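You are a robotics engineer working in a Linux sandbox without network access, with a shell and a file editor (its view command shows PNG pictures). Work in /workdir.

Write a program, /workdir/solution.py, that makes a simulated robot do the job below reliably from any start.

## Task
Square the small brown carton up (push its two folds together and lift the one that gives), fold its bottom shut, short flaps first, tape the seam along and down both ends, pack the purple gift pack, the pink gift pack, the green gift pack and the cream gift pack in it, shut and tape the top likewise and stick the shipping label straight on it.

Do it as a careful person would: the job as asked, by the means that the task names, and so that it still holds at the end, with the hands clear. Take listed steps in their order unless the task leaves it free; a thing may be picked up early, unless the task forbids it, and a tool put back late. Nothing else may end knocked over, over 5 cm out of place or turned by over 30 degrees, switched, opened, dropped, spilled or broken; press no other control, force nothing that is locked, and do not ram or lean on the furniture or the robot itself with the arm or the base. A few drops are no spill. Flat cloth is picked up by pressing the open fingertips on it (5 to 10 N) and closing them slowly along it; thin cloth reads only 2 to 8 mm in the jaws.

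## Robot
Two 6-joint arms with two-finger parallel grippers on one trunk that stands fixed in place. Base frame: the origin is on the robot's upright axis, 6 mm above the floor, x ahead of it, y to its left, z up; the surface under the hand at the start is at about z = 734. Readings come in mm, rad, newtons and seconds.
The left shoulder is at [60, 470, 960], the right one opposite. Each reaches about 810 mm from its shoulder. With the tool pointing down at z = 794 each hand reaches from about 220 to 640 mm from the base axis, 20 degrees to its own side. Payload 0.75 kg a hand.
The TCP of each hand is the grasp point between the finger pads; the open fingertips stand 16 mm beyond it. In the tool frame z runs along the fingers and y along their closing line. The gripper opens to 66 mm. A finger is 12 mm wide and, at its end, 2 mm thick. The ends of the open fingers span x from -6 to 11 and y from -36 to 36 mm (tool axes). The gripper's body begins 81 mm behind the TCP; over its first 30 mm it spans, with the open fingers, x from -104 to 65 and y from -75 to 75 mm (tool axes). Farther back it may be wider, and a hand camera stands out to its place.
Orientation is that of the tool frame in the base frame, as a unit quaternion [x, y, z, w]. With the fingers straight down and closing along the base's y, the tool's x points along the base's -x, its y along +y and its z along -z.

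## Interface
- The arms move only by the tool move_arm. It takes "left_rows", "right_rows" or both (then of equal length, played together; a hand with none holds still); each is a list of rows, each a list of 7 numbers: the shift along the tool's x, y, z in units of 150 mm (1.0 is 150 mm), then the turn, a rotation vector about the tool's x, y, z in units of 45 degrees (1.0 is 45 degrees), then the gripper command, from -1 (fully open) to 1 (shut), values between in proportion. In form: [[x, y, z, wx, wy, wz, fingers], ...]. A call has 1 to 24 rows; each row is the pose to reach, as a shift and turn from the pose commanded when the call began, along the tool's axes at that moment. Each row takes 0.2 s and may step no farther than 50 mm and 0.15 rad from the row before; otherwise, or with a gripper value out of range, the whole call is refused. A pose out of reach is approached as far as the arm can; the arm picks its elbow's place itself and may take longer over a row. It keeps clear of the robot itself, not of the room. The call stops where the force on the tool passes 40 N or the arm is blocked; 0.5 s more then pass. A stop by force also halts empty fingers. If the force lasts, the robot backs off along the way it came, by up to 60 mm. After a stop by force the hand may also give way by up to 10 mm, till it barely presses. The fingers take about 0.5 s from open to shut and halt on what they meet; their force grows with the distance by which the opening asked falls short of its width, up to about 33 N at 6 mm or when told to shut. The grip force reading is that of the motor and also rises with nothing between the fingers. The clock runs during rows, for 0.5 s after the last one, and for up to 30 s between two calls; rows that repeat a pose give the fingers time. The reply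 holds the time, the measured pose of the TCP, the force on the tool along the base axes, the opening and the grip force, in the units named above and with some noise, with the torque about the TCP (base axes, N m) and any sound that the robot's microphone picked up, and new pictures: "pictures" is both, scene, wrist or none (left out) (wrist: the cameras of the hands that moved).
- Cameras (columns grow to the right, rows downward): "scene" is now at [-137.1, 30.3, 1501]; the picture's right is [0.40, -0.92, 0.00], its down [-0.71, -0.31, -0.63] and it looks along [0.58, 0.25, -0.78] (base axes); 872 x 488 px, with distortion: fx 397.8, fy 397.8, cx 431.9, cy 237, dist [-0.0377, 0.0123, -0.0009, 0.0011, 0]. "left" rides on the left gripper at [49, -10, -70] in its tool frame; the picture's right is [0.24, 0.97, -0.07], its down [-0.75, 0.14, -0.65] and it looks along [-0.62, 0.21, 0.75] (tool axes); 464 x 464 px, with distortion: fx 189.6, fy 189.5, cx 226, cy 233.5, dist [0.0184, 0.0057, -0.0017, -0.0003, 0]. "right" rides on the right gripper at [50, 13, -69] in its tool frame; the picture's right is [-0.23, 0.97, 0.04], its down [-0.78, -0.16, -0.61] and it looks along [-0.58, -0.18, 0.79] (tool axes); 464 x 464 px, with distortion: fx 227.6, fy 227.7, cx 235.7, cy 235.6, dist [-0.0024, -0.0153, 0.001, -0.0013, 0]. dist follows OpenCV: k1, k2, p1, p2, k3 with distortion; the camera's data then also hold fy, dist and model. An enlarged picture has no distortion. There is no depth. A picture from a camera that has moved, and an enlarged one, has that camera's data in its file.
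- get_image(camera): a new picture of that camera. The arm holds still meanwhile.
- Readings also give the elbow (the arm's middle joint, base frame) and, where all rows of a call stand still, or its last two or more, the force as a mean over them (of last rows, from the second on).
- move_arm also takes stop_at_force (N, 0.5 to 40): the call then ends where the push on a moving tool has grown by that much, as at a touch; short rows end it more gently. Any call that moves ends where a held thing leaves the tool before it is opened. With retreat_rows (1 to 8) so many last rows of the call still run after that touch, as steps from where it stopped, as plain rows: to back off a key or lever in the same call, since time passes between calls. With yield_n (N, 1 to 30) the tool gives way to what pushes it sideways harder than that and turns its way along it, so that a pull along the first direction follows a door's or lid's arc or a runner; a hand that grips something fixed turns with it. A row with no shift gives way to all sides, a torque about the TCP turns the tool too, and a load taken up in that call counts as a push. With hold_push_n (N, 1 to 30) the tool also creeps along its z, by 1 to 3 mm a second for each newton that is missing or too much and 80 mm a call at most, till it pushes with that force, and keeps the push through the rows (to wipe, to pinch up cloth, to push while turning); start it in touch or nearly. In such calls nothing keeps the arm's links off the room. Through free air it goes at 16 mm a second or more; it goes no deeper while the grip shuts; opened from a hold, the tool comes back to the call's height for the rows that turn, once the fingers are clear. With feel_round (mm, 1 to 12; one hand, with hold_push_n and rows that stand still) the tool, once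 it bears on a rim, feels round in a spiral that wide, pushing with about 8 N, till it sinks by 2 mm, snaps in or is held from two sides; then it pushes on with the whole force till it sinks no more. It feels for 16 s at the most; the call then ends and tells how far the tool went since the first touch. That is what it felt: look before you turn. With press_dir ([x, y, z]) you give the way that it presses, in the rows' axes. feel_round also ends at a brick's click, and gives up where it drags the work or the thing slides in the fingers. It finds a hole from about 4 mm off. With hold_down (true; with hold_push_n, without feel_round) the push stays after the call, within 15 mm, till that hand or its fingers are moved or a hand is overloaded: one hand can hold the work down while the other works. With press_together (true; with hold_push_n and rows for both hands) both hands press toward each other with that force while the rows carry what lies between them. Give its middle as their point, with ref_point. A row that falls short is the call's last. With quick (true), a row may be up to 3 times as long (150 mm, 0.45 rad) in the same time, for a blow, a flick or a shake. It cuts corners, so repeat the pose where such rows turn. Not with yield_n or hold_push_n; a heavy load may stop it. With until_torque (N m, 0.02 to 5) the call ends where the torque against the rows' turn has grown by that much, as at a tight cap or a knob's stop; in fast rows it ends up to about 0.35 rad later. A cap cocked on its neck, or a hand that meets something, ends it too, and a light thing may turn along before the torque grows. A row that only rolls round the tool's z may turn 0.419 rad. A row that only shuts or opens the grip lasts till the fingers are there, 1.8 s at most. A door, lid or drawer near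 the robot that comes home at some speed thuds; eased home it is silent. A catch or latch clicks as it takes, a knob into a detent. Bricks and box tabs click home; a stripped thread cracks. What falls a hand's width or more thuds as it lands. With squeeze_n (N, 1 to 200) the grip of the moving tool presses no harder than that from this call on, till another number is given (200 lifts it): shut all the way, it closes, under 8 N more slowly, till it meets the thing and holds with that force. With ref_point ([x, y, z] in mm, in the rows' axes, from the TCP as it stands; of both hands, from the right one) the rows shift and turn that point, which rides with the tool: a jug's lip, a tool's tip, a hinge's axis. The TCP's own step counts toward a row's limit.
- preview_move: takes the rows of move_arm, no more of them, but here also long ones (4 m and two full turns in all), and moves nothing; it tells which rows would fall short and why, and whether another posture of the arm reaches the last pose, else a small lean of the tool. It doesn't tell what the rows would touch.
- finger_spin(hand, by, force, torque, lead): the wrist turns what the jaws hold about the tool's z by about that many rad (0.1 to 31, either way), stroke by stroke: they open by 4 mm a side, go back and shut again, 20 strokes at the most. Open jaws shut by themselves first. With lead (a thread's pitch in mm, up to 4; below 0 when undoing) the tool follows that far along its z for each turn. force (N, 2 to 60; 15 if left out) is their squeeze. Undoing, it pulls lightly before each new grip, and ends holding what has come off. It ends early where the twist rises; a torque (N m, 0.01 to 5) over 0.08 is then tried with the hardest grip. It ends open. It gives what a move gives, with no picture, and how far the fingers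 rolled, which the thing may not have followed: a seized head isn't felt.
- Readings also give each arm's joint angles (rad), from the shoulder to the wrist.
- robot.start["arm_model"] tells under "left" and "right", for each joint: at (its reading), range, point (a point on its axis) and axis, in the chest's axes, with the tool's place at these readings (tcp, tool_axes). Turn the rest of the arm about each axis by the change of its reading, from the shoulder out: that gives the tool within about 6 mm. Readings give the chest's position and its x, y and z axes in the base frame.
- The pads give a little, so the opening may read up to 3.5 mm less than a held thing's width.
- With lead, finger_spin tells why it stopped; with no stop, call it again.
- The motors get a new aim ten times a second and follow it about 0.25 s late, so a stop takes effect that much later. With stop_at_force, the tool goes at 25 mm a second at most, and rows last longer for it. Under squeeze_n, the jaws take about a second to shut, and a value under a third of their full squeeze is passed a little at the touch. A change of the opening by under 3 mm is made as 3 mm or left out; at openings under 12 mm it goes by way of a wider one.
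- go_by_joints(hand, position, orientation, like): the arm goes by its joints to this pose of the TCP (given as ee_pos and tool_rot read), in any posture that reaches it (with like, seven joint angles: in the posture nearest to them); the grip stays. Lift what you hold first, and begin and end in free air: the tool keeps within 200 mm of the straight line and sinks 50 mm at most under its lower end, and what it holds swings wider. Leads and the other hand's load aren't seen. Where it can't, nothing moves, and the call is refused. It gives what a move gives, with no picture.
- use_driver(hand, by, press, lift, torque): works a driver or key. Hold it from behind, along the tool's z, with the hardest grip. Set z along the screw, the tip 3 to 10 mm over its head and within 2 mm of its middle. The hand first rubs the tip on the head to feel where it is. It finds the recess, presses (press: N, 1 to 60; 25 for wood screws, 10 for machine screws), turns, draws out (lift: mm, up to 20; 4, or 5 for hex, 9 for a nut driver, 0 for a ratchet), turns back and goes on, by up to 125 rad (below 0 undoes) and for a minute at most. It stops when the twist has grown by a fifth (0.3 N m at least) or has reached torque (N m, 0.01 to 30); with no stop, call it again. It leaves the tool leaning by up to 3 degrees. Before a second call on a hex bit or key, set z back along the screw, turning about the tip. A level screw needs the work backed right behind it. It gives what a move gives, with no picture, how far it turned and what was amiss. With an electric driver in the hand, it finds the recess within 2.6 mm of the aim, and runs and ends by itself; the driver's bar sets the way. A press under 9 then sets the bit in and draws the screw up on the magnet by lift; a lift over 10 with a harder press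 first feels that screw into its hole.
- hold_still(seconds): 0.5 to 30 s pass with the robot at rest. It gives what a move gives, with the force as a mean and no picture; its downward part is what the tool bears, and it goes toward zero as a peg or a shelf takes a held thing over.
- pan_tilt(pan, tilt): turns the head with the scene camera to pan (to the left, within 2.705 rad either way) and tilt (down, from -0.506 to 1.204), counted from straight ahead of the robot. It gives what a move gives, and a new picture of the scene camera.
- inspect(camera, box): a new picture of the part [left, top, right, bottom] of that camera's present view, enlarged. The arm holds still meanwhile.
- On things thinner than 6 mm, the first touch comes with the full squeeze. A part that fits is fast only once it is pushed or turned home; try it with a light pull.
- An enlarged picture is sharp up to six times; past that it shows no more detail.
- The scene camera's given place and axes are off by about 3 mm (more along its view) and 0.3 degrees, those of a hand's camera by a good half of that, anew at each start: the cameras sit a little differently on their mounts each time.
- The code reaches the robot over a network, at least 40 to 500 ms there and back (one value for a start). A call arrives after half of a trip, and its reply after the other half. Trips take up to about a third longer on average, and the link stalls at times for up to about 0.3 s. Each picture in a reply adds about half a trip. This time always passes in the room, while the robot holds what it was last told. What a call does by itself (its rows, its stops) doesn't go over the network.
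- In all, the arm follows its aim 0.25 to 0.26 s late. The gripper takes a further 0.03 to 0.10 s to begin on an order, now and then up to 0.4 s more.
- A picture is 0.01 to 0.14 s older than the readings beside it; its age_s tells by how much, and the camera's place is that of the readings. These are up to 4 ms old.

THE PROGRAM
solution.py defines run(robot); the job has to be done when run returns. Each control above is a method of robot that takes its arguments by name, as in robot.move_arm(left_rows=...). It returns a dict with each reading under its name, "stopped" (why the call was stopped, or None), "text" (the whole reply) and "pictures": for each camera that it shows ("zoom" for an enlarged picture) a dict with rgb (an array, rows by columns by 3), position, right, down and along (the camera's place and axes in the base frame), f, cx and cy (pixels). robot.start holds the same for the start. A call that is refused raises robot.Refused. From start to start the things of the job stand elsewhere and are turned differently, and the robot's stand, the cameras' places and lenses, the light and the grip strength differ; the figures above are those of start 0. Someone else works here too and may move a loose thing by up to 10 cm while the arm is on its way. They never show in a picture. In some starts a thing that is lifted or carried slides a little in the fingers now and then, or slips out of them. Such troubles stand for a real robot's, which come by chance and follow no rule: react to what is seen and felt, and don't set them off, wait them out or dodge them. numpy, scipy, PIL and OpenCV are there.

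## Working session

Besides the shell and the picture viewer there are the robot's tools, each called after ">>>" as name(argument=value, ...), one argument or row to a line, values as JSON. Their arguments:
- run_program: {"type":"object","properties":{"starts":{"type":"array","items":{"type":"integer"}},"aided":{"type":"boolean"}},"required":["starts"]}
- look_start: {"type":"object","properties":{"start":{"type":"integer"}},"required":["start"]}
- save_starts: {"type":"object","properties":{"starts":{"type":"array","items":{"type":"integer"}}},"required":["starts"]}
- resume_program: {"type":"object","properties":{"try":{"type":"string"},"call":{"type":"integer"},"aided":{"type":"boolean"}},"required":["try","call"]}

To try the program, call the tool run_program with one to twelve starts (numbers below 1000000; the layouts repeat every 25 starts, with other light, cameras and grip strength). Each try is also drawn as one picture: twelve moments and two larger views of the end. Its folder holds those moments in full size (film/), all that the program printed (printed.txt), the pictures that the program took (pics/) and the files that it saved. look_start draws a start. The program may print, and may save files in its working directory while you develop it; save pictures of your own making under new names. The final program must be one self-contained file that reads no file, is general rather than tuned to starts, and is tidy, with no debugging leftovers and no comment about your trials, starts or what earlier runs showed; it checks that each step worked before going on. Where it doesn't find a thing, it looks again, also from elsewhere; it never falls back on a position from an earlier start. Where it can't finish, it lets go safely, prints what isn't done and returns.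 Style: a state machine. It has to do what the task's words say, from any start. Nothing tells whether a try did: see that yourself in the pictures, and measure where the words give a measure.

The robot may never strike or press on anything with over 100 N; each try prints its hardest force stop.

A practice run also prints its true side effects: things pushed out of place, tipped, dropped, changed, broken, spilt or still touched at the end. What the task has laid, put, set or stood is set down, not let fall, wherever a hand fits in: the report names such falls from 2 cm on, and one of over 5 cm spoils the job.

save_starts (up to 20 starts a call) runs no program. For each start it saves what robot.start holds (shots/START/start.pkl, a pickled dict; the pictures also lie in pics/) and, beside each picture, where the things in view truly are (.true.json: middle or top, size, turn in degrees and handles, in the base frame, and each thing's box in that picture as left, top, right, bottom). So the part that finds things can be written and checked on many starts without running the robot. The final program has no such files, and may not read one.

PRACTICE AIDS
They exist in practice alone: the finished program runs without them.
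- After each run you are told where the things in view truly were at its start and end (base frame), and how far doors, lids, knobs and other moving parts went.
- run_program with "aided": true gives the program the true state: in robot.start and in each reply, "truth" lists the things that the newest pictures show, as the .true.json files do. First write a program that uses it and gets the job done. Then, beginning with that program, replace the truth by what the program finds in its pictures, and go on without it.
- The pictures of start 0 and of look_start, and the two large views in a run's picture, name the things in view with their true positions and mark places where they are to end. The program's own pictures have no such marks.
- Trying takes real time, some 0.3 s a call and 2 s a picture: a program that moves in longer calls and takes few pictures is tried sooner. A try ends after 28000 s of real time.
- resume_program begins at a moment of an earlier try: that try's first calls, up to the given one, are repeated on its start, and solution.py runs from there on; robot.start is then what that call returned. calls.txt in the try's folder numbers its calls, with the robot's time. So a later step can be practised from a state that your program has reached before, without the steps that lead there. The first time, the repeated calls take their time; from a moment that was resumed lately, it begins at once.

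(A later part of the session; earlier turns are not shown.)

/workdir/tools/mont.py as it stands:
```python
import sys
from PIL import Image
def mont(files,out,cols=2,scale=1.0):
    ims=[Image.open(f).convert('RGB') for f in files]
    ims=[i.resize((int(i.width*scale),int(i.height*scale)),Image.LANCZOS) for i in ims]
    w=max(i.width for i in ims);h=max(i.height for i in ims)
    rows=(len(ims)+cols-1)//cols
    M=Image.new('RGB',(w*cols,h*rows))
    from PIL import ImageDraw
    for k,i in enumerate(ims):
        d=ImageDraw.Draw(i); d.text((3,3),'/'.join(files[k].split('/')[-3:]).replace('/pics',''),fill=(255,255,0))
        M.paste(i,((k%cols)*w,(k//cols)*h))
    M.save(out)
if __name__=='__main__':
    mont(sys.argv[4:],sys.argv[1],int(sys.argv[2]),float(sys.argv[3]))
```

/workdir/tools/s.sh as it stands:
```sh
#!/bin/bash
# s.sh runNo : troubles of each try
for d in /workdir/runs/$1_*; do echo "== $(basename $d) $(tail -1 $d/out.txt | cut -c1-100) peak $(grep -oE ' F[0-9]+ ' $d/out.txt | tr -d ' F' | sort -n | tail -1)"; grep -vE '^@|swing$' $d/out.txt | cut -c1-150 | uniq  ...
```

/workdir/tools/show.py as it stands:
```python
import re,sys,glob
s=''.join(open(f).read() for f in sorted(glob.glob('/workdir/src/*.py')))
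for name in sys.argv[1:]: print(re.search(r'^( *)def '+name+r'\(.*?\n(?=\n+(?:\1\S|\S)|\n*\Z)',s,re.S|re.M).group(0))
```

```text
truly, at the start (base frame, mm): small brown carton middle [383.0, 158.0, 746.0], turned -66.0 degrees; purple gift pack middle [550.0, 270.0, 763.0], turned 151.0 degrees; small brown carton inside top [343.0, 139.0, 833.0], turned -66.0 degrees; pink gift pack middle [266.0, 395.0, 763.0], turned 68.0 degrees; green gift pack middle [496.0, 435.0, 763.0], turned -84.0 degrees; cream gift pack middle [358.0, 465.0, 763.0], turned -69.0 degrees; shipping label middle [693.0, -152.0, 820.0], turned -75.0 degrees; small brown carton front bottom flap middle [298.0, 119.0, 746.0], turned to 0.0 degrees (shut 90.0, open 0.0); small brown carton back bottom flap middle [368.0, -36.0, 756.0], turned to 0.0 degrees (shut 90.0, open 0.0); small brown carton left bottom flap middle [287.0, 153.0, 753.0], turned to 0.0 degrees (shut 90.0, open 0.0); small brown carton back wall middle [453.0, 3.0, 756.0], turned to 178.0 degrees (shut 90.0, open 0.0); small brown carton left wall middle [369.0, 190.0, 753.0], turned to 2.0 degrees (shut 90.0, open 0.0); small brown carton front top flap middle [469.0, 196.0, 746.0], turned to 0.0 degrees (shut 90.0, open 0.0); small brown carton left top flap middle [451.0, 226.0, 753.0], turned to 0.0 degrees (shut 90.0, open 0.0); small brown carton back top flap middle [539.0, 41.0, 756.0], turned to 0.0 degrees (shut 90.0, open 0.0); pink ribbon reel middle [641.0, 513.0, 756.0], turned -71.0 degrees
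truly, at the end (base frame, mm): small brown carton middle [388.0, -7.0, 797.0], turned -177.0 degrees; purple gift pack middle [318.0, 80.0, 770.0], turned 95.0 degrees; pink gift pack middle [386.0, 77.0, 766.0], turned 94.0 degrees; green gift pack middle [313.0, 76.0, 806.0], turned -87.0 degrees; cream gift pack middle [378.0, 80.0, 803.0], turned -87.0 degrees; shipping label middle [382.0, 42.0, 850.0], turned -87.0 degrees; red tape gun middle [460.0, -323.0, 773.0], turned -21.0 degrees; small brown carton back wall middle [379.0, 166.0, 797.0], turned to 90.5 degrees (shut 90.0, open 0.0); small brown carton back top flap middle [381.0, 123.0, 847.0], turned to 90.2 degrees (shut 90.0, open 0.0)
truly, parts that move: small brown carton front bottom flap turns from 90 (shut) to 0 (open) degrees: 0 at the start, 0 to 90.4 on the way, 90 at the end; small brown carton back bottom flap turns from 90 (shut) to 0 (open) degrees: 0 at the start, 0 to 90.3 on the way, 90 at the end; small brown carton left bottom flap turns from 90 (shut) to 0 (open) degrees: 0 at the start, -1.9 to 163.2 on the way, 89.7 at the end; small brown carton back wall turns from 90 (shut) to 0 (open) degrees: 178 at the start, 46.1 to 178 on the way, 90.5 at the end; small brown carton left wall turns from 90 (shut) to 0 (open) degrees: 2 at the start, 2 to 133.9 on the way, 89.5 at the end; small brown carton front top flap turns from 90 (shut) to 0 (open) degrees: 0 at the start, -48.1 to 90.3 on the way, 90.2 at the end; small brown carton left top flap turns from 90 (shut) to 0 (open) degrees: 0 at the start, 0 to 160.6 on the way, 89.9 at the end; small brown carton back top flap turns from 90 (shut) to 0 (open) degrees: 0 at the start, -48.2 to 90.3 on the way, 90.2 at the end

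start 1023: the program ran to its end; ended at 1226 s after 491 calls; force stops 0; side effects: none; picture: runs/147_start1023/film.png
truly, at the start (base frame, mm): small brown carton middle [368.0, 114.0, 736.0], turned -90.0 degrees; purple gift pack middle [349.0, 357.0, 751.0], turned 93.0 degrees; small brown carton inside top [323.0, 114.0, 823.0], turned -90.0 degrees; pink gift pack middle [282.0, 330.0, 751.0], turned 91.0 degrees; green gift pack middle [526.0, 399.0, 751.0], turned -96.0 degrees; cream gift pack middle [430.0, 371.0, 751.0], turned -105.0 degrees; shipping label middle [607.0, -192.0, 810.0], turned -90.0 degrees; small brown carton back bottom flap middle [273.0, -56.0, 746.0], turned to 0.0 degrees (shut 90.0, open 0.0); small brown carton back wall middle [367.0, -56.0, 746.0], turned to 178.0 degrees (shut 90.0, open 0.0); small brown carton front bottom flap middle [274.0, 114.0, 736.0], turned to 0.0 degrees (shut 90.0, open 0.0); small brown carton left bottom flap middle [278.0, 149.0, 743.0], turned to 0.0 degrees (shut 90.0, open 0.0); small brown carton left wall middle [368.0, 149.0, 743.0], turned to 2.0 degrees (shut 90.0, open 0.0); small brown carton back top flap middle [461.0, -56.0, 746.0], turned to 0.0 degrees (shut 90.0, open 0.0); small brown carton front top flap middle [462.0, 113.0, 736.0], turned to 0.0 degrees (shut 90.0, open 0.0); small brown carton left top flap middle [458.0, 149.0, 743.0], turned to 0.0 degrees (shut 90.0, open 0.0); pink ribbon reel middle [620.0, 406.0, 745.0], turned -49.0 degrees
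truly, at the end (base frame, mm): small brown carton middle [394.0, -6.0, 787.0], turned -177.0 degrees; purple gift pack middle [327.0, 77.0, 758.0], turned 93.0 degrees; pink gift pack middle [392.0, 85.0, 755.0], turned 93.0 degrees; green gift pack middle [314.0, 75.0, 792.0], turned -86.0 degrees; cream gift pack middle [382.0, 80.0, 788.0], turned -87.0 degrees; shipping label middle [387.0, 43.0, 839.0], turned -88.0 degrees; red tape gun middle [386.0, -342.0, 763.0], turned 24.0 degrees; white liner pad middle [465.0, -652.0, 749.0], turned -84.0 degrees; small brown carton back wall middle [384.0, 167.0, 787.0], turned to 90.3 degrees (shut 90.0, open 0.0); small brown carton back top flap middle [386.0, 124.0, 837.0], turned to 90.2 degrees (shut 90.0, open 0.0)
truly, parts that move: small brown carton back bottom flap turns from 90 (shut) to 0 (open) degrees: 0 at the start, 0 to 90.2 on the way, 90 at the end; small brown carton back wall turns from 90 (shut) to 0 (open) degrees: 178 at the start, 47.1 to 178 on the way, 90.3 at the end; small brown carton front bottom flap turns from 90 (shut) to 0 (open) degrees: 0 at the start, 0 to 90.5 on the way, 90 at the end; small brown carton left bottom flap turns from 90 (shut) to 0 (open) degrees: 0 at the start, -0.9 to 165.1 on the way, 92.5 at the end; small brown carton left wall turns from 90 (shut) to 0 (open) degrees: 2 at the start, 2 to 132.9 on the way, 89.7 at the end; small brown carton back top flap turns from 90 (shut) to 0 (open) degrees: 0 at the start, -44.7 to 90.3 on the way, 90.2 at the end; small brown carton front top flap turns from 90 (shut) to 0 (open) degrees: 0 at the start, -44.9 to 90.3 on the way, 90.2 at the end; small brown carton left top flap turns from 90 (shut) to 0 (open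) degrees: 0 at the start, 0 to 157.9 on the way, 89.9 at the end

start 1024: the program ran to its end; ended at 1076 s after 527 calls; force stops 0; side effects: none; picture: runs/147_start1024/film.png
truly, at the start (base frame, mm): small brown carton middle [485.0, 86.0, 742.0], turned -107.0 degrees; purple gift pack middle [319.0, 273.0, 757.0], turned -93.0 degrees; small brown carton inside top [443.0, 99.0, 829.0], turned -107.0 degrees; pink gift pack middle [649.0, 377.0, 757.0], turned -94.0 degrees; green gift pack middle [543.0, 328.0, 757.0], turned -61.0 degrees; cream gift pack middle [424.0, 334.0, 757.0], turned -84.0 degrees; shipping label middle [637.0, -255.0, 816.0], turned -81.0 degrees; small brown carton back bottom flap middle [346.0, -49.0, 752.0], turned to 0.0 degrees (shut 90.0, open 0.0); small brown carton back wall middle [435.0, -77.0, 752.0], turned to 178.0 degrees (shut 90.0, open 0.0); small brown carton front bottom flap middle [396.0, 113.0, 742.0], turned to 0.0 degrees (shut 90.0, open 0.0); small brown carton left bottom flap middle [410.0, 146.0, 749.0], turned to 0.0 degrees (shut 90.0, open 0.0); small brown carton left wall middle [496.0, 119.0, 749.0], turned to 2.0 degrees (shut 90.0, open 0.0); small brown carton back top flap middle [525.0, -104.0, 752.0], turned to 0.0 degrees (shut 90.0, open 0.0); small brown carton front top flap middle [575.0, 58.0, 742.0], turned to 0.0 degrees (shut 90.0, open 0.0); small brown carton left top flap middle [582.0, 93.0, 749.0], turned to 0.0 degrees (shut 90.0, open 0.0); pink ribbon reel middle [752.0, 367.0, 751.0], turned -78.0 degrees
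truly, at the end (base frame, mm): small brown carton middle [394.0, -3.0, 793.0], turned -175.0 degrees; purple gift pack middle [331.0, 84.0, 764.0], turned -87.0 degrees; small brown carton inside top [387.0, 83.0, 748.0], turned -175.0 degrees; green gift pack middle [317.0, 78.0, 797.0], turned -85.0 degrees; cream gift pack middle [385.0, 84.0, 793.0], turned -85.0 degrees; shipping label middle [392.0, 42.0, 846.0], turned -85.0 degrees; red tape gun middle [384.0, -404.0, 770.0], turned -20.0 degrees; small brown carton back wall middle [380.0, 170.0, 793.0], turned to 90.4 degrees (shut 90.0, open 0.0); white liner pad middle [445.0, -670.0, 754.0], turned -90.0 degrees; small brown carton back top flap middle [383.0, 127.0, 844.0], turned to 90.2 degrees (shut 90.0, open 0.0)
truly, parts that move: small brown carton back bottom flap turns from 90 (shut) to 0 (open) degrees: 0 at the start, -0.2 to 90.3 on the way, 90 at the end; small brown carton back wall turns from 90 (shut) to 0 (open) degrees: 178 at the start, 45.6 to 178 on the way, 90.4 at the end; small brown carton front bottom flap turns from 90 (shut) to 0 (open) degrees: 0 at the start, 0 to 90.4 on the way, 90 at the end; small brown carton left bottom flap turns from 90 (shut) to 0 (open) degrees: 0 at the start, -2.7 to 163.5 on the way, 89.7 at the end; small brown carton left wall turns from 90 (shut) to 0 (open) degrees: 2 at the start, 2 to 134.4 on the way, 89.6 at the end; small brown carton back top flap turns from 90 (shut) to 0 (open) degrees: 0 at the start, -48.8 to 90.3 on the way, 90.2 at the end; small brown carton front top flap turns from 90 (shut) to 0 (open) degrees: 0 at the start, -48 to 90.3 on the way, 90.2 at the end; small brown carton left top flap turns from 90 (shut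) to 0 (open) degrees: 0 at the start, 0 to 160.7 on the way, 89.9 at the end

start 1025: the program ran to its end; ended at 1028 s after 506 calls; force stops 0; side effects: none; picture: runs/147_start1025/film.png
truly, at the start (base frame, mm): small brown carton middle [398.0, 157.0, 735.0], turned -92.0 degrees; purple gift pack middle [483.0, 373.0, 751.0], turned -100.0 degrees; small brown carton inside top [354.0, 158.0, 822.0], turned -92.0 degrees; pink gift pack middle [607.0, 362.0, 751.0], turned -56.0 degrees; green gift pack middle [389.0, 376.0, 751.0], turned 70.0 degrees; cream gift pack middle [292.0, 419.0, 751.0], turned 89.0 degrees; shipping label middle [625.0, -158.0, 809.0], turned -92.0 degrees; small brown carton back bottom flap middle [297.0, -9.0, 745.0], turned to 0.0 degrees (shut 90.0, open 0.0); small brown carton back wall middle [391.0, -13.0, 745.0], turned to 178.0 degrees (shut 90.0, open 0.0); small brown carton front bottom flap middle [305.0, 161.0, 735.0], turned to 0.0 degrees (shut 90.0, open 0.0); small brown carton left bottom flap middle [310.0, 195.0, 742.0], turned to 0.0 degrees (shut 90.0, open 0.0); small brown carton back top flap middle [485.0, -17.0, 745.0], turned to 0.0 degrees (shut 90.0, open 0.0); small brown carton left wall middle [400.0, 192.0, 742.0], turned to 2.0 degrees (shut 90.0, open 0.0); small brown carton front top flap middle [492.0, 153.0, 735.0], turned to 0.0 degrees (shut 90.0, open 0.0); small brown carton left top flap middle [490.0, 188.0, 742.0], turned to 0.0 degrees (shut 90.0, open 0.0); red tape gun middle [396.0, -294.0, 763.0], turned 60.0 degrees
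truly, at the end (base frame, mm): small brown carton middle [387.0, -3.0, 786.0], turned -176.0 degrees; purple gift pack middle [322.0, 77.0, 758.0], turned -87.0 degrees; small brown carton inside top [381.0, 84.0, 741.0], turned -176.0 degrees; pink gift pack middle [383.0, 83.0, 754.0], turned -86.0 degrees; green gift pack middle [313.0, 76.0, 792.0], turned 94.0 degrees; cream gift pack middle [376.0, 84.0, 788.0], turned 94.0 degrees; shipping label middle [381.0, 46.0, 839.0], turned -85.0 degrees; red tape gun middle [399.0, -292.0, 763.0], turned 60.0 degrees; white liner pad middle [466.0, -612.0, 748.0], turned -86.0 degrees; small brown carton back wall middle [376.0, 170.0, 786.0], turned to 89.9 degrees (shut 90.0, open 0.0); small brown carton back top flap middle [379.0, 127.0, 837.0], turned to 90.0 degrees (shut 90.0, open 0.0)
truly, parts that move: small brown carton back bottom flap turns from 90 (shut) to 0 (open) degrees: 0 at the start, -0.3 to 90.3 on the way, 90 at the end; small brown carton back wall turns from 90 (shut) to 0 (open) degrees: 178 at the start, 45.6 to 178 on the way, 89.9 at the end; small brown carton front bottom flap turns from 90 (shut) to 0 (open) degrees: 0 at the start, 0 to 90.4 on the way, 90 at the end; small brown carton left bottom flap turns from 90 (shut) to 0 (open) degrees: 0 at the start, -0.9 to 163.6 on the way, 89.7 at the end; small brown carton back top flap turns from 90 (shut) to 0 (open) degrees: 0 at the start, -36.4 to 90.1 on the way, 90 at the end; small brown carton left wall turns from 90 (shut) to 0 (open) degrees: 2 at the start, 2 to 134.4 on the way, 90.1 at the end; small brown carton front top flap turns from 90 (shut) to 0 (open) degrees: 0 at the start, -35.9 to 90.3 on the way, 90.1 at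 the end; small brown carton left top flap turns from 90 (shut) to 0 (open) degrees: 0 at the start, 0 to 159.3 on the way, 89.8 at the end

start 1026: the program ran to its end; ended at 1085 s after 516 calls; force stops 0; side effects: none; picture: runs/147_start1026/film.png
truly, at the start (base frame, mm): small brown carton middle [378.0, 60.0, 737.0], turned -99.0 degrees; purple gift pack middle [364.0, 347.0, 752.0], turned -127.0 degrees; small brown carton inside top [334.0, 67.0, 824.0], turned -99.0 degrees; pink gift pack middle [479.0, 327.0, 752.0], turned -82.0 degrees; green gift pack middle [597.0, 325.0, 752.0], turned -115.0 degrees; cream gift pack middle [710.0, 328.0, 752.0], turned -96.0 degrees; shipping label middle [672.0, -265.0, 811.0], turned -93.0 degrees; small brown carton back wall middle [352.0, -108.0, 747.0], turned to 178.0 degrees (shut 90.0, open 0.0); small brown carton back bottom flap middle [260.0, -94.0, 747.0], turned to 0.0 degrees (shut 90.0, open 0.0); small brown carton back top flap middle [445.0, -122.0, 747.0], turned to 0.0 degrees (shut 90.0, open 0.0); small brown carton left wall middle [383.0, 95.0, 744.0], turned to 2.0 degrees (shut 90.0, open 0.0); small brown carton front bottom flap middle [285.0, 74.0, 737.0], turned to 0.0 degrees (shut 90.0, open 0.0); small brown carton front top flap middle [471.0, 46.0, 737.0], turned to 0.0 degrees (shut 90.0, open 0.0); small brown carton left bottom flap middle [294.0, 108.0, 744.0], turned to 0.0 degrees (shut 90.0, open 0.0); small brown carton left top flap middle [472.0, 81.0, 744.0], turned to 0.0 degrees (shut 90.0, open 0.0)
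truly, at the end (base frame, mm): small brown carton middle [393.0, 1.0, 788.0], turned -176.0 degrees; purple gift pack middle [326.0, 83.0, 759.0], turned -86.0 degrees; pink gift pack middle [391.0, 86.0, 755.0], turned -86.0 degrees; green gift pack middle [319.0, 77.0, 791.0], turned -89.0 degrees; cream gift pack middle [379.0, 87.0, 788.0], turned -86.0 degrees; shipping label middle [386.0, 46.0, 841.0], turned -86.0 degrees; red tape gun middle [448.0, -440.0, 765.0], turned 3.0 degrees; small brown carton back wall middle [381.0, 174.0, 788.0], turned to 89.9 degrees (shut 90.0, open 0.0); small brown carton back top flap middle [384.0, 131.0, 839.0], turned to 90.1 degrees (shut 90.0, open 0.0)
truly, parts that move: small brown carton back wall turns from 90 (shut) to 0 (open) degrees: 178 at the start, 45.4 to 178 on the way, 89.9 at the end; small brown carton back bottom flap turns from 90 (shut) to 0 (open) degrees: 0 at the start, 0 to 90.3 on the way, 90 at the end; small brown carton back top flap turns from 90 (shut) to 0 (open) degrees: 0 at the start, -44.4 to 90.1 on the way, 90.1 at the end; small brown carton left wall turns from 90 (shut) to 0 (open) degrees: 2 at the start, 2 to 134.6 on the way, 90.1 at the end; small brown carton front bottom flap turns from 90 (shut) to 0 (open) degrees: 0 at the start, 0 to 90.4 on the way, 90 at the end; small brown carton front top flap turns from 90 (shut) to 0 (open) degrees: 0 at the start, -44.4 to 90.3 on the way, 90.1 at the end; small brown carton left bottom flap turns from 90 (shut) to 0 (open) degrees: 0 at the start, -0.7 to 162.8 on the way, 89.7 at the end; small brown carton left top flap turns from 90 (shut) to 0 (open) degrees: 0 at the start, 0 to 158.3 on the way, 89.8 at the end

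start 1027: the program ran to its end; ended at 1099 s after 544 calls; force stops 0; side effects: none; picture: runs/147_start1027/film.png
truly, at the start (base frame, mm): small brown carton middle [434.0, 166.0, 733.0], turned -103.0 degrees; purple gift pack middle [564.0, 496.0, 749.0], turned -74.0 degrees; small brown carton inside top [391.0, 176.0, 819.0], turned -103.0 degrees; pink gift pack middle [241.0, 331.0, 749.0], turned 102.0 degrees; green gift pack middle [319.0, 455.0, 749.0], turned 98.0 degrees; cream gift pack middle [480.0, 399.0, 749.0], turned 46.0 degrees; shipping label middle [634.0, -121.0, 806.0], turned -81.0 degrees; small brown carton back bottom flap middle [306.0, 21.0, 743.0], turned to 0.0 degrees (shut 90.0, open 0.0); small brown carton back wall middle [397.0, 0.0, 743.0], turned to 178.0 degrees (shut 90.0, open 0.0); small brown carton front bottom flap middle [343.0, 186.0, 733.0], turned to 0.0 degrees (shut 90.0, open 0.0); small brown carton left bottom flap middle [354.0, 220.0, 740.0], turned to 0.0 degrees (shut 90.0, open 0.0); small brown carton back top flap middle [489.0, -20.0, 743.0], turned to 0.0 degrees (shut 90.0, open 0.0); small brown carton left wall middle [442.0, 200.0, 740.0], turned to 2.0 degrees (shut 90.0, open 0.0); small brown carton front top flap middle [526.0, 146.0, 733.0], turned to 0.0 degrees (shut 90.0, open 0.0); small brown carton left top flap middle [530.0, 181.0, 740.0], turned to 0.0 degrees (shut 90.0, open 0.0); pink ribbon reel middle [683.0, 500.0, 743.0], turned -88.0 degrees
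truly, at the end (base frame, mm): small brown carton middle [391.0, -4.0, 783.0], turned -176.0 degrees; purple gift pack middle [322.0, 75.0, 756.0], turned -86.0 degrees; small brown carton inside top [384.0, 83.0, 739.0], turned -176.0 degrees; green gift pack middle [313.0, 74.0, 791.0], turned 95.0 degrees; cream gift pack middle [380.0, 83.0, 787.0], turned 95.0 degrees; shipping label middle [385.0, 42.0, 836.0], turned -86.0 degrees; red tape gun middle [405.0, -302.0, 760.0], turned 57.0 degrees; white liner pad middle [500.0, -565.0, 744.0], turned -82.0 degrees; small brown carton back wall middle [377.0, 169.0, 783.0], turned to 90.2 degrees (shut 90.0, open 0.0); small brown carton back top flap middle [380.0, 126.0, 834.0], turned to 90.1 degrees (shut 90.0, open 0.0)
truly, parts that move: small brown carton back bottom flap turns from 90 (shut) to 0 (open) degrees: 0 at the start, 0 to 90.3 on the way, 90 at the end; small brown carton back wall turns from 90 (shut) to 0 (open) degrees: 178 at the start, 45.4 to 178 on the way, 90.2 at the end; small brown carton front bottom flap turns from 90 (shut) to 0 (open) degrees: 0 at the start, 0 to 90.4 on the way, 90 at the end; small brown carton left bottom flap turns from 90 (shut) to 0 (open) degrees: 0 at the start, -0.9 to 164.3 on the way, 89.9 at the end; small brown carton back top flap turns from 90 (shut) to 0 (open) degrees: 0 at the start, -36.3 to 90.2 on the way, 90.1 at the end; small brown carton left wall turns from 90 (shut) to 0 (open) degrees: 2 at the start, 2 to 134.6 on the way, 89.8 at the end; small brown carton front top flap turns from 90 (shut) to 0 (open) degrees: 0 at the start, -37.2 to 90.3 on the way, 90.2 at the end; small brown carton left top flap turns from 90 (shut) to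 0 (open) degrees: 0 at the start, 0 to 160 on the way, 89.9 at the end

start 1028: the program ran to its end; ended at 1168 s after 506 calls; force stops 0; side effects: none; picture: runs/147_start1028/film.png
truly, at the start (base frame, mm): small brown carton middle [440.0, 53.0, 743.0], turned -102.0 degrees; purple gift pack middle [334.0, 389.0, 758.0], turned -87.0 degrees; small brown carton inside top [396.0, 62.0, 830.0], turned -102.0 degrees; pink gift pack middle [662.0, 220.0, 758.0], turned -79.0 degrees; green gift pack middle [549.0, 341.0, 758.0], turned -75.0 degrees; cream gift pack middle [423.0, 346.0, 758.0], turned -83.0 degrees; shipping label middle [712.0, -182.0, 817.0], turned -95.0 degrees; small brown carton left bottom flap middle [359.0, 106.0, 750.0], turned to 0.0 degrees (shut 90.0, open 0.0); small brown carton left wall middle [447.0, 88.0, 750.0], turned to 2.0 degrees (shut 90.0, open 0.0); small brown carton back bottom flap middle [314.0, -94.0, 753.0], turned to 0.0 degrees (shut 90.0, open 0.0); small brown carton front bottom flap middle [348.0, 72.0, 743.0], turned to 0.0 degrees (shut 90.0, open 0.0); small brown carton back wall middle [405.0, -113.0, 753.0], turned to 178.0 degrees (shut 90.0, open 0.0); small brown carton left top flap middle [535.0, 69.0, 750.0], turned to 0.0 degrees (shut 90.0, open 0.0); small brown carton front top flap middle [532.0, 34.0, 743.0], turned to 0.0 degrees (shut 90.0, open 0.0); small brown carton back top flap middle [497.0, -132.0, 753.0], turned to 0.0 degrees (shut 90.0, open 0.0); pink ribbon reel middle [747.0, 401.0, 752.0], turned -78.0 degrees
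truly, at the end (base frame, mm): small brown carton middle [390.0, -5.0, 794.0], turned -176.0 degrees; purple gift pack middle [322.0, 75.0, 765.0], turned -85.0 degrees; small brown carton inside top [384.0, 82.0, 749.0], turned -176.0 degrees; green gift pack middle [312.0, 75.0, 798.0], turned -85.0 degrees; cream gift pack middle [377.0, 81.0, 794.0], turned -85.0 degrees; shipping label middle [383.0, 44.0, 847.0], turned -85.0 degrees; red tape gun middle [489.0, -343.0, 770.0], turned 17.0 degrees; small brown carton back wall middle [375.0, 168.0, 794.0], turned to 90.8 degrees (shut 90.0, open 0.0); small brown carton back top flap middle [378.0, 125.0, 844.0], turned to 90.2 degrees (shut 90.0, open 0.0)
truly, parts that move: small brown carton left bottom flap turns from 90 (shut) to 0 (open) degrees: 0 at the start, -1.6 to 163.2 on the way, 90.5 at the end; small brown carton left wall turns from 90 (shut) to 0 (open) degrees: 2 at the start, 2 to 133.3 on the way, 89.2 at the end; small brown carton back bottom flap turns from 90 (shut) to 0 (open) degrees: 0 at the start, 0 to 90.3 on the way, 90 at the end; small brown carton front bottom flap turns from 90 (shut) to 0 (open) degrees: 0 at the start, 0 to 90.5 on the way, 90 at the end; small brown carton back wall turns from 90 (shut) to 0 (open) degrees: 178 at the start, 46.7 to 178 on the way, 90.8 at the end; small brown carton left top flap turns from 90 (shut) to 0 (open) degrees: 0 at the start, 0 to 161.1 on the way, 89.9 at the end; small brown carton front top flap turns from 90 (shut) to 0 (open) degrees: 0 at the start, -44.6 to 90.3 on the way, 90.1 at the end; small brown carton back top flap turns from 90 (shut) to 0 (open) degrees: 0 at the start, -44.3 to 90.3 on the way, 90.2 at the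 end

start 1029: the program ran to its end; ended at 1255 s after 540 calls; force stops 0; side effects: none; picture: runs/147_start1029/film.png
truly, at the start (base frame, mm): small brown carton middle [349.0, 58.0, 746.0], turned -74.0 degrees; purple gift pack middle [294.0, 342.0, 760.0], turned -81.0 degrees; small brown carton inside top [306.0, 46.0, 833.0], turned -74.0 degrees; pink gift pack middle [384.0, 307.0, 760.0], turned -93.0 degrees; green gift pack middle [514.0, 172.0, 760.0], turned -79.0 degrees; cream gift pack middle [592.0, 332.0, 760.0], turned -57.0 degrees; shipping label middle [596.0, -272.0, 819.0], turned -73.0 degrees; small brown carton left top flap middle [426.0, 117.0, 753.0], turned to 0.0 degrees (shut 90.0, open 0.0); small brown carton back bottom flap middle [306.0, -131.0, 756.0], turned to 0.0 degrees (shut 90.0, open 0.0); small brown carton front bottom flap middle [259.0, 32.0, 746.0], turned to 0.0 degrees (shut 90.0, open 0.0); small brown carton back wall middle [396.0, -105.0, 756.0], turned to 178.0 degrees (shut 90.0, open 0.0); small brown carton left bottom flap middle [253.0, 67.0, 753.0], turned to 0.0 degrees (shut 90.0, open 0.0); small brown carton left wall middle [339.0, 92.0, 753.0], turned to 2.0 degrees (shut 90.0, open 0.0); small brown carton front top flap middle [439.0, 84.0, 746.0], turned to 0.0 degrees (shut 90.0, open 0.0); gold ribbon reel middle [671.0, 396.0, 755.0], turned -109.0 degrees; small brown carton back top flap middle [486.0, -79.0, 756.0], turned to 0.0 degrees (shut 90.0, open 0.0)
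truly, at the end (base frame, mm): small brown carton middle [394.0, -4.0, 796.0], turned -176.0 degrees; purple gift pack middle [325.0, 77.0, 768.0], turned -86.0 degrees; small brown carton inside top [387.0, 82.0, 752.0], turned -176.0 degrees; pink gift pack middle [388.0, 83.0, 764.0], turned -86.0 degrees; green gift pack middle [315.0, 74.0, 800.0], turned -85.0 degrees; cream gift pack middle [381.0, 80.0, 797.0], turned -85.0 degrees; shipping label middle [383.0, 43.0, 849.0], turned -86.0 degrees; red tape gun middle [359.0, -346.0, 773.0], turned 60.0 degrees; white liner pad middle [400.0, -710.0, 758.0], turned -90.0 degrees; small brown carton back wall middle [381.0, 169.0, 796.0], turned to 89.9 degrees (shut 90.0, open 0.0); small brown carton back top flap middle [385.0, 126.0, 847.0], turned to 89.9 degrees (shut 90.0, open 0.0)
truly, parts that move: small brown carton left top flap turns from 90 (shut) to 0 (open) degrees: 0 at the start, 0 to 157.4 on the way, 89.8 at the end; small brown carton back bottom flap turns from 90 (shut) to 0 (open) degrees: 0 at the start, 0 to 90.2 on the way, 90 at the end; small brown carton front bottom flap turns from 90 (shut) to 0 (open) degrees: 0 at the start, 0 to 90.5 on the way, 90 at the end; small brown carton back wall turns from 90 (shut) to 0 (open) degrees: 178 at the start, 46.1 to 178 on the way, 89.9 at the end; small brown carton left bottom flap turns from 90 (shut) to 0 (open) degrees: 0 at the start, -0.8 to 164.2 on the way, 91.1 at the end; small brown carton left wall turns from 90 (shut) to 0 (open) degrees: 2 at the start, 2 to 133.9 on the way, 90 at the end; small brown carton front top flap turns from 90 (shut) to 0 (open) degrees: 0 at the start, -33.7 to 90.3 on the way, 90.1 at the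 end; small brown carton back top flap turns from 90 (shut) to 0 (open) degrees: 0 at the start, -32.7 to 90 on the way, 89.9 at the end

start 1030: the program ran to its end; ended at 1245 s after 527 calls; force stops 0; side effects: none; picture: runs/147_start1030/film.png
truly, at the start (base frame, mm): small brown carton middle [456.0, 94.0, 746.0], turned -96.0 degrees; purple gift pack middle [474.0, 351.0, 762.0], turned 89.0 degrees; small brown carton inside top [412.0, 99.0, 833.0], turned -96.0 degrees; pink gift pack middle [366.0, 351.0, 762.0], turned 92.0 degrees; green gift pack middle [558.0, 314.0, 762.0], turned -84.0 degrees; cream gift pack middle [667.0, 352.0, 762.0], turned -129.0 degrees; shipping label middle [675.0, -242.0, 820.0], turned -112.0 degrees; small brown carton back bottom flap middle [344.0, -65.0, 756.0], turned to 0.0 degrees (shut 90.0, open 0.0); small brown carton back wall middle [437.0, -75.0, 756.0], turned to 178.0 degrees (shut 90.0, open 0.0); small brown carton front bottom flap middle [363.0, 104.0, 746.0], turned to 0.0 degrees (shut 90.0, open 0.0); small brown carton left bottom flap middle [371.0, 139.0, 753.0], turned to 0.0 degrees (shut 90.0, open 0.0); small brown carton left wall middle [460.0, 128.0, 753.0], turned to 2.0 degrees (shut 90.0, open 0.0); small brown carton back top flap middle [530.0, -86.0, 756.0], turned to 0.0 degrees (shut 90.0, open 0.0); small brown carton front top flap middle [550.0, 83.0, 746.0], turned to 0.0 degrees (shut 90.0, open 0.0); small brown carton left top flap middle [550.0, 118.0, 753.0], turned to 0.0 degrees (shut 90.0, open 0.0)
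truly, at the end (base frame, mm): small brown carton middle [388.0, -2.0, 797.0], turned -175.0 degrees; purple gift pack middle [322.0, 78.0, 769.0], turned 96.0 degrees; pink gift pack middle [385.0, 84.0, 766.0], turned 95.0 degrees; green gift pack middle [308.0, 79.0, 805.0], turned -84.0 degrees; cream gift pack middle [375.0, 90.0, 801.0], turned -86.0 degrees; shipping label middle [379.0, 46.0, 850.0], turned -86.0 degrees; red tape gun middle [462.0, -435.0, 774.0], turned -10.0 degrees; small brown carton back wall middle [370.0, 171.0, 797.0], turned to 90.8 degrees (shut 90.0, open 0.0); small brown carton back top flap middle [374.0, 128.0, 848.0], turned to 89.8 degrees (shut 90.0, open 0.0); white liner pad middle [479.0, -692.0, 758.0], turned -90.0 degrees
truly, parts that move: small brown carton back bottom flap turns from 90 (shut) to 0 (open) degrees: 0 at the start, -0.2 to 90.1 on the way, 90 at the end; small brown carton back wall turns from 90 (shut) to 0 (open) degrees: 178 at the start, 48 to 178 on the way, 90.8 at the end; small brown carton front bottom flap turns from 90 (shut) to 0 (open) degrees: 0 at the start, 0 to 90.5 on the way, 90 at the end; small brown carton left bottom flap turns from 90 (shut) to 0 (open) degrees: 0 at the start, -1.6 to 162.9 on the way, 91 at the end; small brown carton left wall turns from 90 (shut) to 0 (open) degrees: 2 at the start, 2 to 132 on the way, 89.2 at the end; small brown carton back top flap turns from 90 (shut) to 0 (open) degrees: 0 at the start, -47.4 to 89.9 on the way, 89.8 at the end; small brown carton front top flap turns from 90 (shut) to 0 (open) degrees: 0 at the start, -47.8 to 90.3 on the way, 90.1 at the end; small brown carton left top flap turns from 90 (shut) to 0 (open) degrees: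 0 at the start, 0 to 160.9 on the way, 89.8 at the end
```

```bash
cd /workdir && tools/s.sh 147
```

```text
== 147_start1019 @517 END [] peak 29
      1 pack_gift: a thing is no longer where it was
== 147_start1020 @543 END [] peak 29
== 147_start1021 @511 END [] peak 26
== 147_start1022 @520 END [] peak 30
== 147_start1023 @491 END [] peak 30
== 147_start1024 @527 END [] peak 29
== 147_start1025 @506 END [] peak 36
== 147_start1026 @516 END [] peak 30
== 147_start1027 @544 END [] peak 33
      1 pack_gift: a thing is no longer where it was
== 147_start1028 @506 END [] peak 27
== 147_start1029 @540 END [] peak 28
== 147_start1030 @527 END [] peak 27
      1 pack_gift: a thing is no longer where it was
```

View /workdir/runs/147_start1019/film.png

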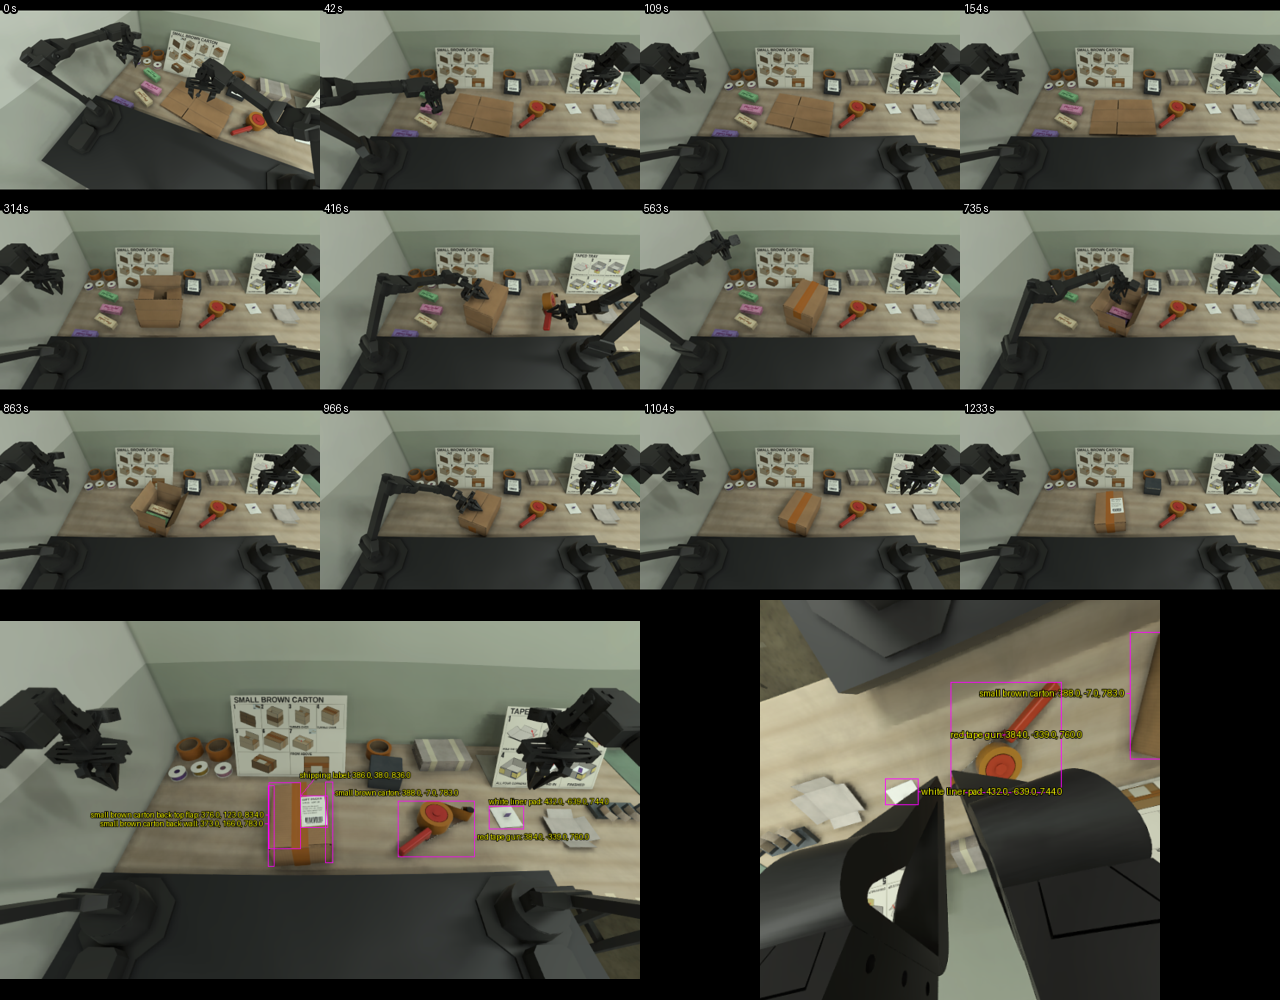

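```bash
cd /workdir && for s in 1019 1027 1030; do echo == $s; grep -A2 "no longer" runs/147_start$s/out.txt | cut -c1-330; done; python3 tools/show.py still_there find_held_pack
```

```text
== 1019
pack_gift: a thing is no longer where it was
@323 pack_gift F8 1s #324C0.74 [380,14,786] yaw65.5 th92.0 [0,2,-29,-27] #325p0.46 #329S0.17/0.69
@333 pack_gift F12 4s #334C0.71 [380,14,786] yaw65.4 th92.1 [0,2,-29,-27] #335p0.43 #337p0.47 #342S0.40/0.80[5,-4,-4] #347C0.69 [380,14,786] yaw65.4 th92.1 [0,2,-29,-27] #349H0.33[8,0,1][1,-8,-1] #349H0.32[6,-1,2][1,-9,-1] #349H0.32[0,-1,2][1,-9,-1] #349H0.33[-5,-1,2][1,-9,-1] #349H0.36[-4,-1,1][1,-8,1] #349H0.41[-7,-1,0][0,-7,0
== 1027
pack_gift: a thing is no longer where it was
@325 pack_gift F6 1s #326C0.77 [380,15,784] yaw64.7 th92.1 [0,1,-31,-27] #327p0.25 #331S0.24/0.83
@335 pack_gift F12 4s #336C0.77 [380,15,784] yaw64.7 th92.1 [0,1,-31,-27] #337p0.37 #339p0.45 #341p0.44 #345S0.64/0.83[-3,2,0] #351C0.76 [380,15,785] yaw64.7 th92.2 [-1,2,-31,-27] #353H0.36[-4,0,2][-2,-8,1] #353H0.33[-5,0,3][-1,-8,1] #353H0.37[-7,1,3][-1,-8,2] #353H0.43[0,0,1][-1,-6,2] #353H0.46[-2,0,0][-1,-5,2] #353H0.46[-7,0,0
== 1030
pack_gift: a thing is no longer where it was
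@304 pack_gift F5 1s #305C0.79 [380,15,801] yaw64.2 th91.4 [-1,1,-30,-27] #306p0.40 #310S0.04/0.17
@314 pack_gift F14 4s #315C0.77 [379,15,802] yaw64.3 th91.4 [-1,1,-30,-27] #316p0.38 #318p0.35 #320p0.34 #324S0.55/0.78[-6,-2,-5] #329C0.76 [379,15,802] yaw64.2 th91.5 [-1,2,-30,-27] #331H0.40[-6,0,-2][0,-12,-1] #331H0.39[-3,-1,1][0,-12,-1] #331H0.39[-8,0,0][0,-12,-1] #331H0.41[5,0,-1][0,-7,-1] #331H0.42[6,0,-2][0,-6,-1] #331H0.
    def still_there(self, arm, shape, frame, rise=0.01, slack=25):
        """Where the hand's own camera sees a thing that should lie at `frame`; a long way off, a second picture has to agree.

        If the head has seen it there again after a doubt, it is not looked for elsewhere."""
        view = self.eyes.wrist(arm).unprinted(frame.p)
        confirmed = self.doubted and self.doubted.gap(frame)[0] < 4
        tries = [slide([view], shape, frame @ Pose(by), (14, 10, 7, 4, 2, 2), rise) for by in ([(0, 0, 0)] if confirmed else grid(100, 20, 20))]
        found, share = max(tries, key=lambda t: t[1] - min(0.14, 0.006 * t[0].gap(frame)[0]))
        if share < 0.4 or found.gap(frame)[0] > slack:
            self.doubted = frame
            raise Trouble("a thing is no longer where it was")
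        return self.still_there(arm, shape, found, rise, 6) if found.gap(frame)[0] > 12 else found

def find_held_pack(view, shape, frame, pivot):
    """A pack in a hand, which may hold it far from the intended place: its frame and the share of its edges found."""
    views = [view.unprinted(frame @ (60 * X))]
    found = [find_held(views, shape, frame @ Pose(x * X), pivot - x * X, (3, 1, 4, 2, 10, 2)) for x in range(-60, 61, 6)]
    return max(found, key=lambda f: f[1] - vec(*f[0].gap(frame)) @ (0.003, 0.3))
```

```bash
cd /workdir && ls runs/147_start1019/my | grep -E '^(325|329|335|337|342)' ; ls runs/147_start1027/my | grep -E '^(327|331|337|339|341|345)'; cat tools/v.sh; R=runs/147_start1019 tools/v.sh 3 0.7 325 329 335 337 342; cp v/a.png v/b.png; R=runs/147_start1027 tools/v.sh 3 0.7 327 331 337 339 341 345
```

```text
325_scene.json
325_scene.png
329_left.json
329_left.png
335_scene.json
335_scene.png
337_scene.json
337_scene.png
342_left.json
342_left.png
327_scene.json
327_scene.png
331_left.json
331_left.png
337_scene.json
337_scene.png
339_scene.json
339_scene.png
341_scene.json
341_scene.png
345_left.json
345_left.png
#!/bin/bash
# v.sh cols scale [glob...]  montage of the newest run's own pictures
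cd /workdir; R=${R:-$(ls -d runs/*_start* | tail -1)}; c=$1; sc=$2; shift; shift
if [ $# = 0 ]; then f=$(ls $R/my/*.png); else f=""; for a in "$@"; do f="$f $(ls $R/my/$a*.png)"; done; fi
rm -f v/a.png; python3 tools/mont.py v/a.png $c $sc $f
```

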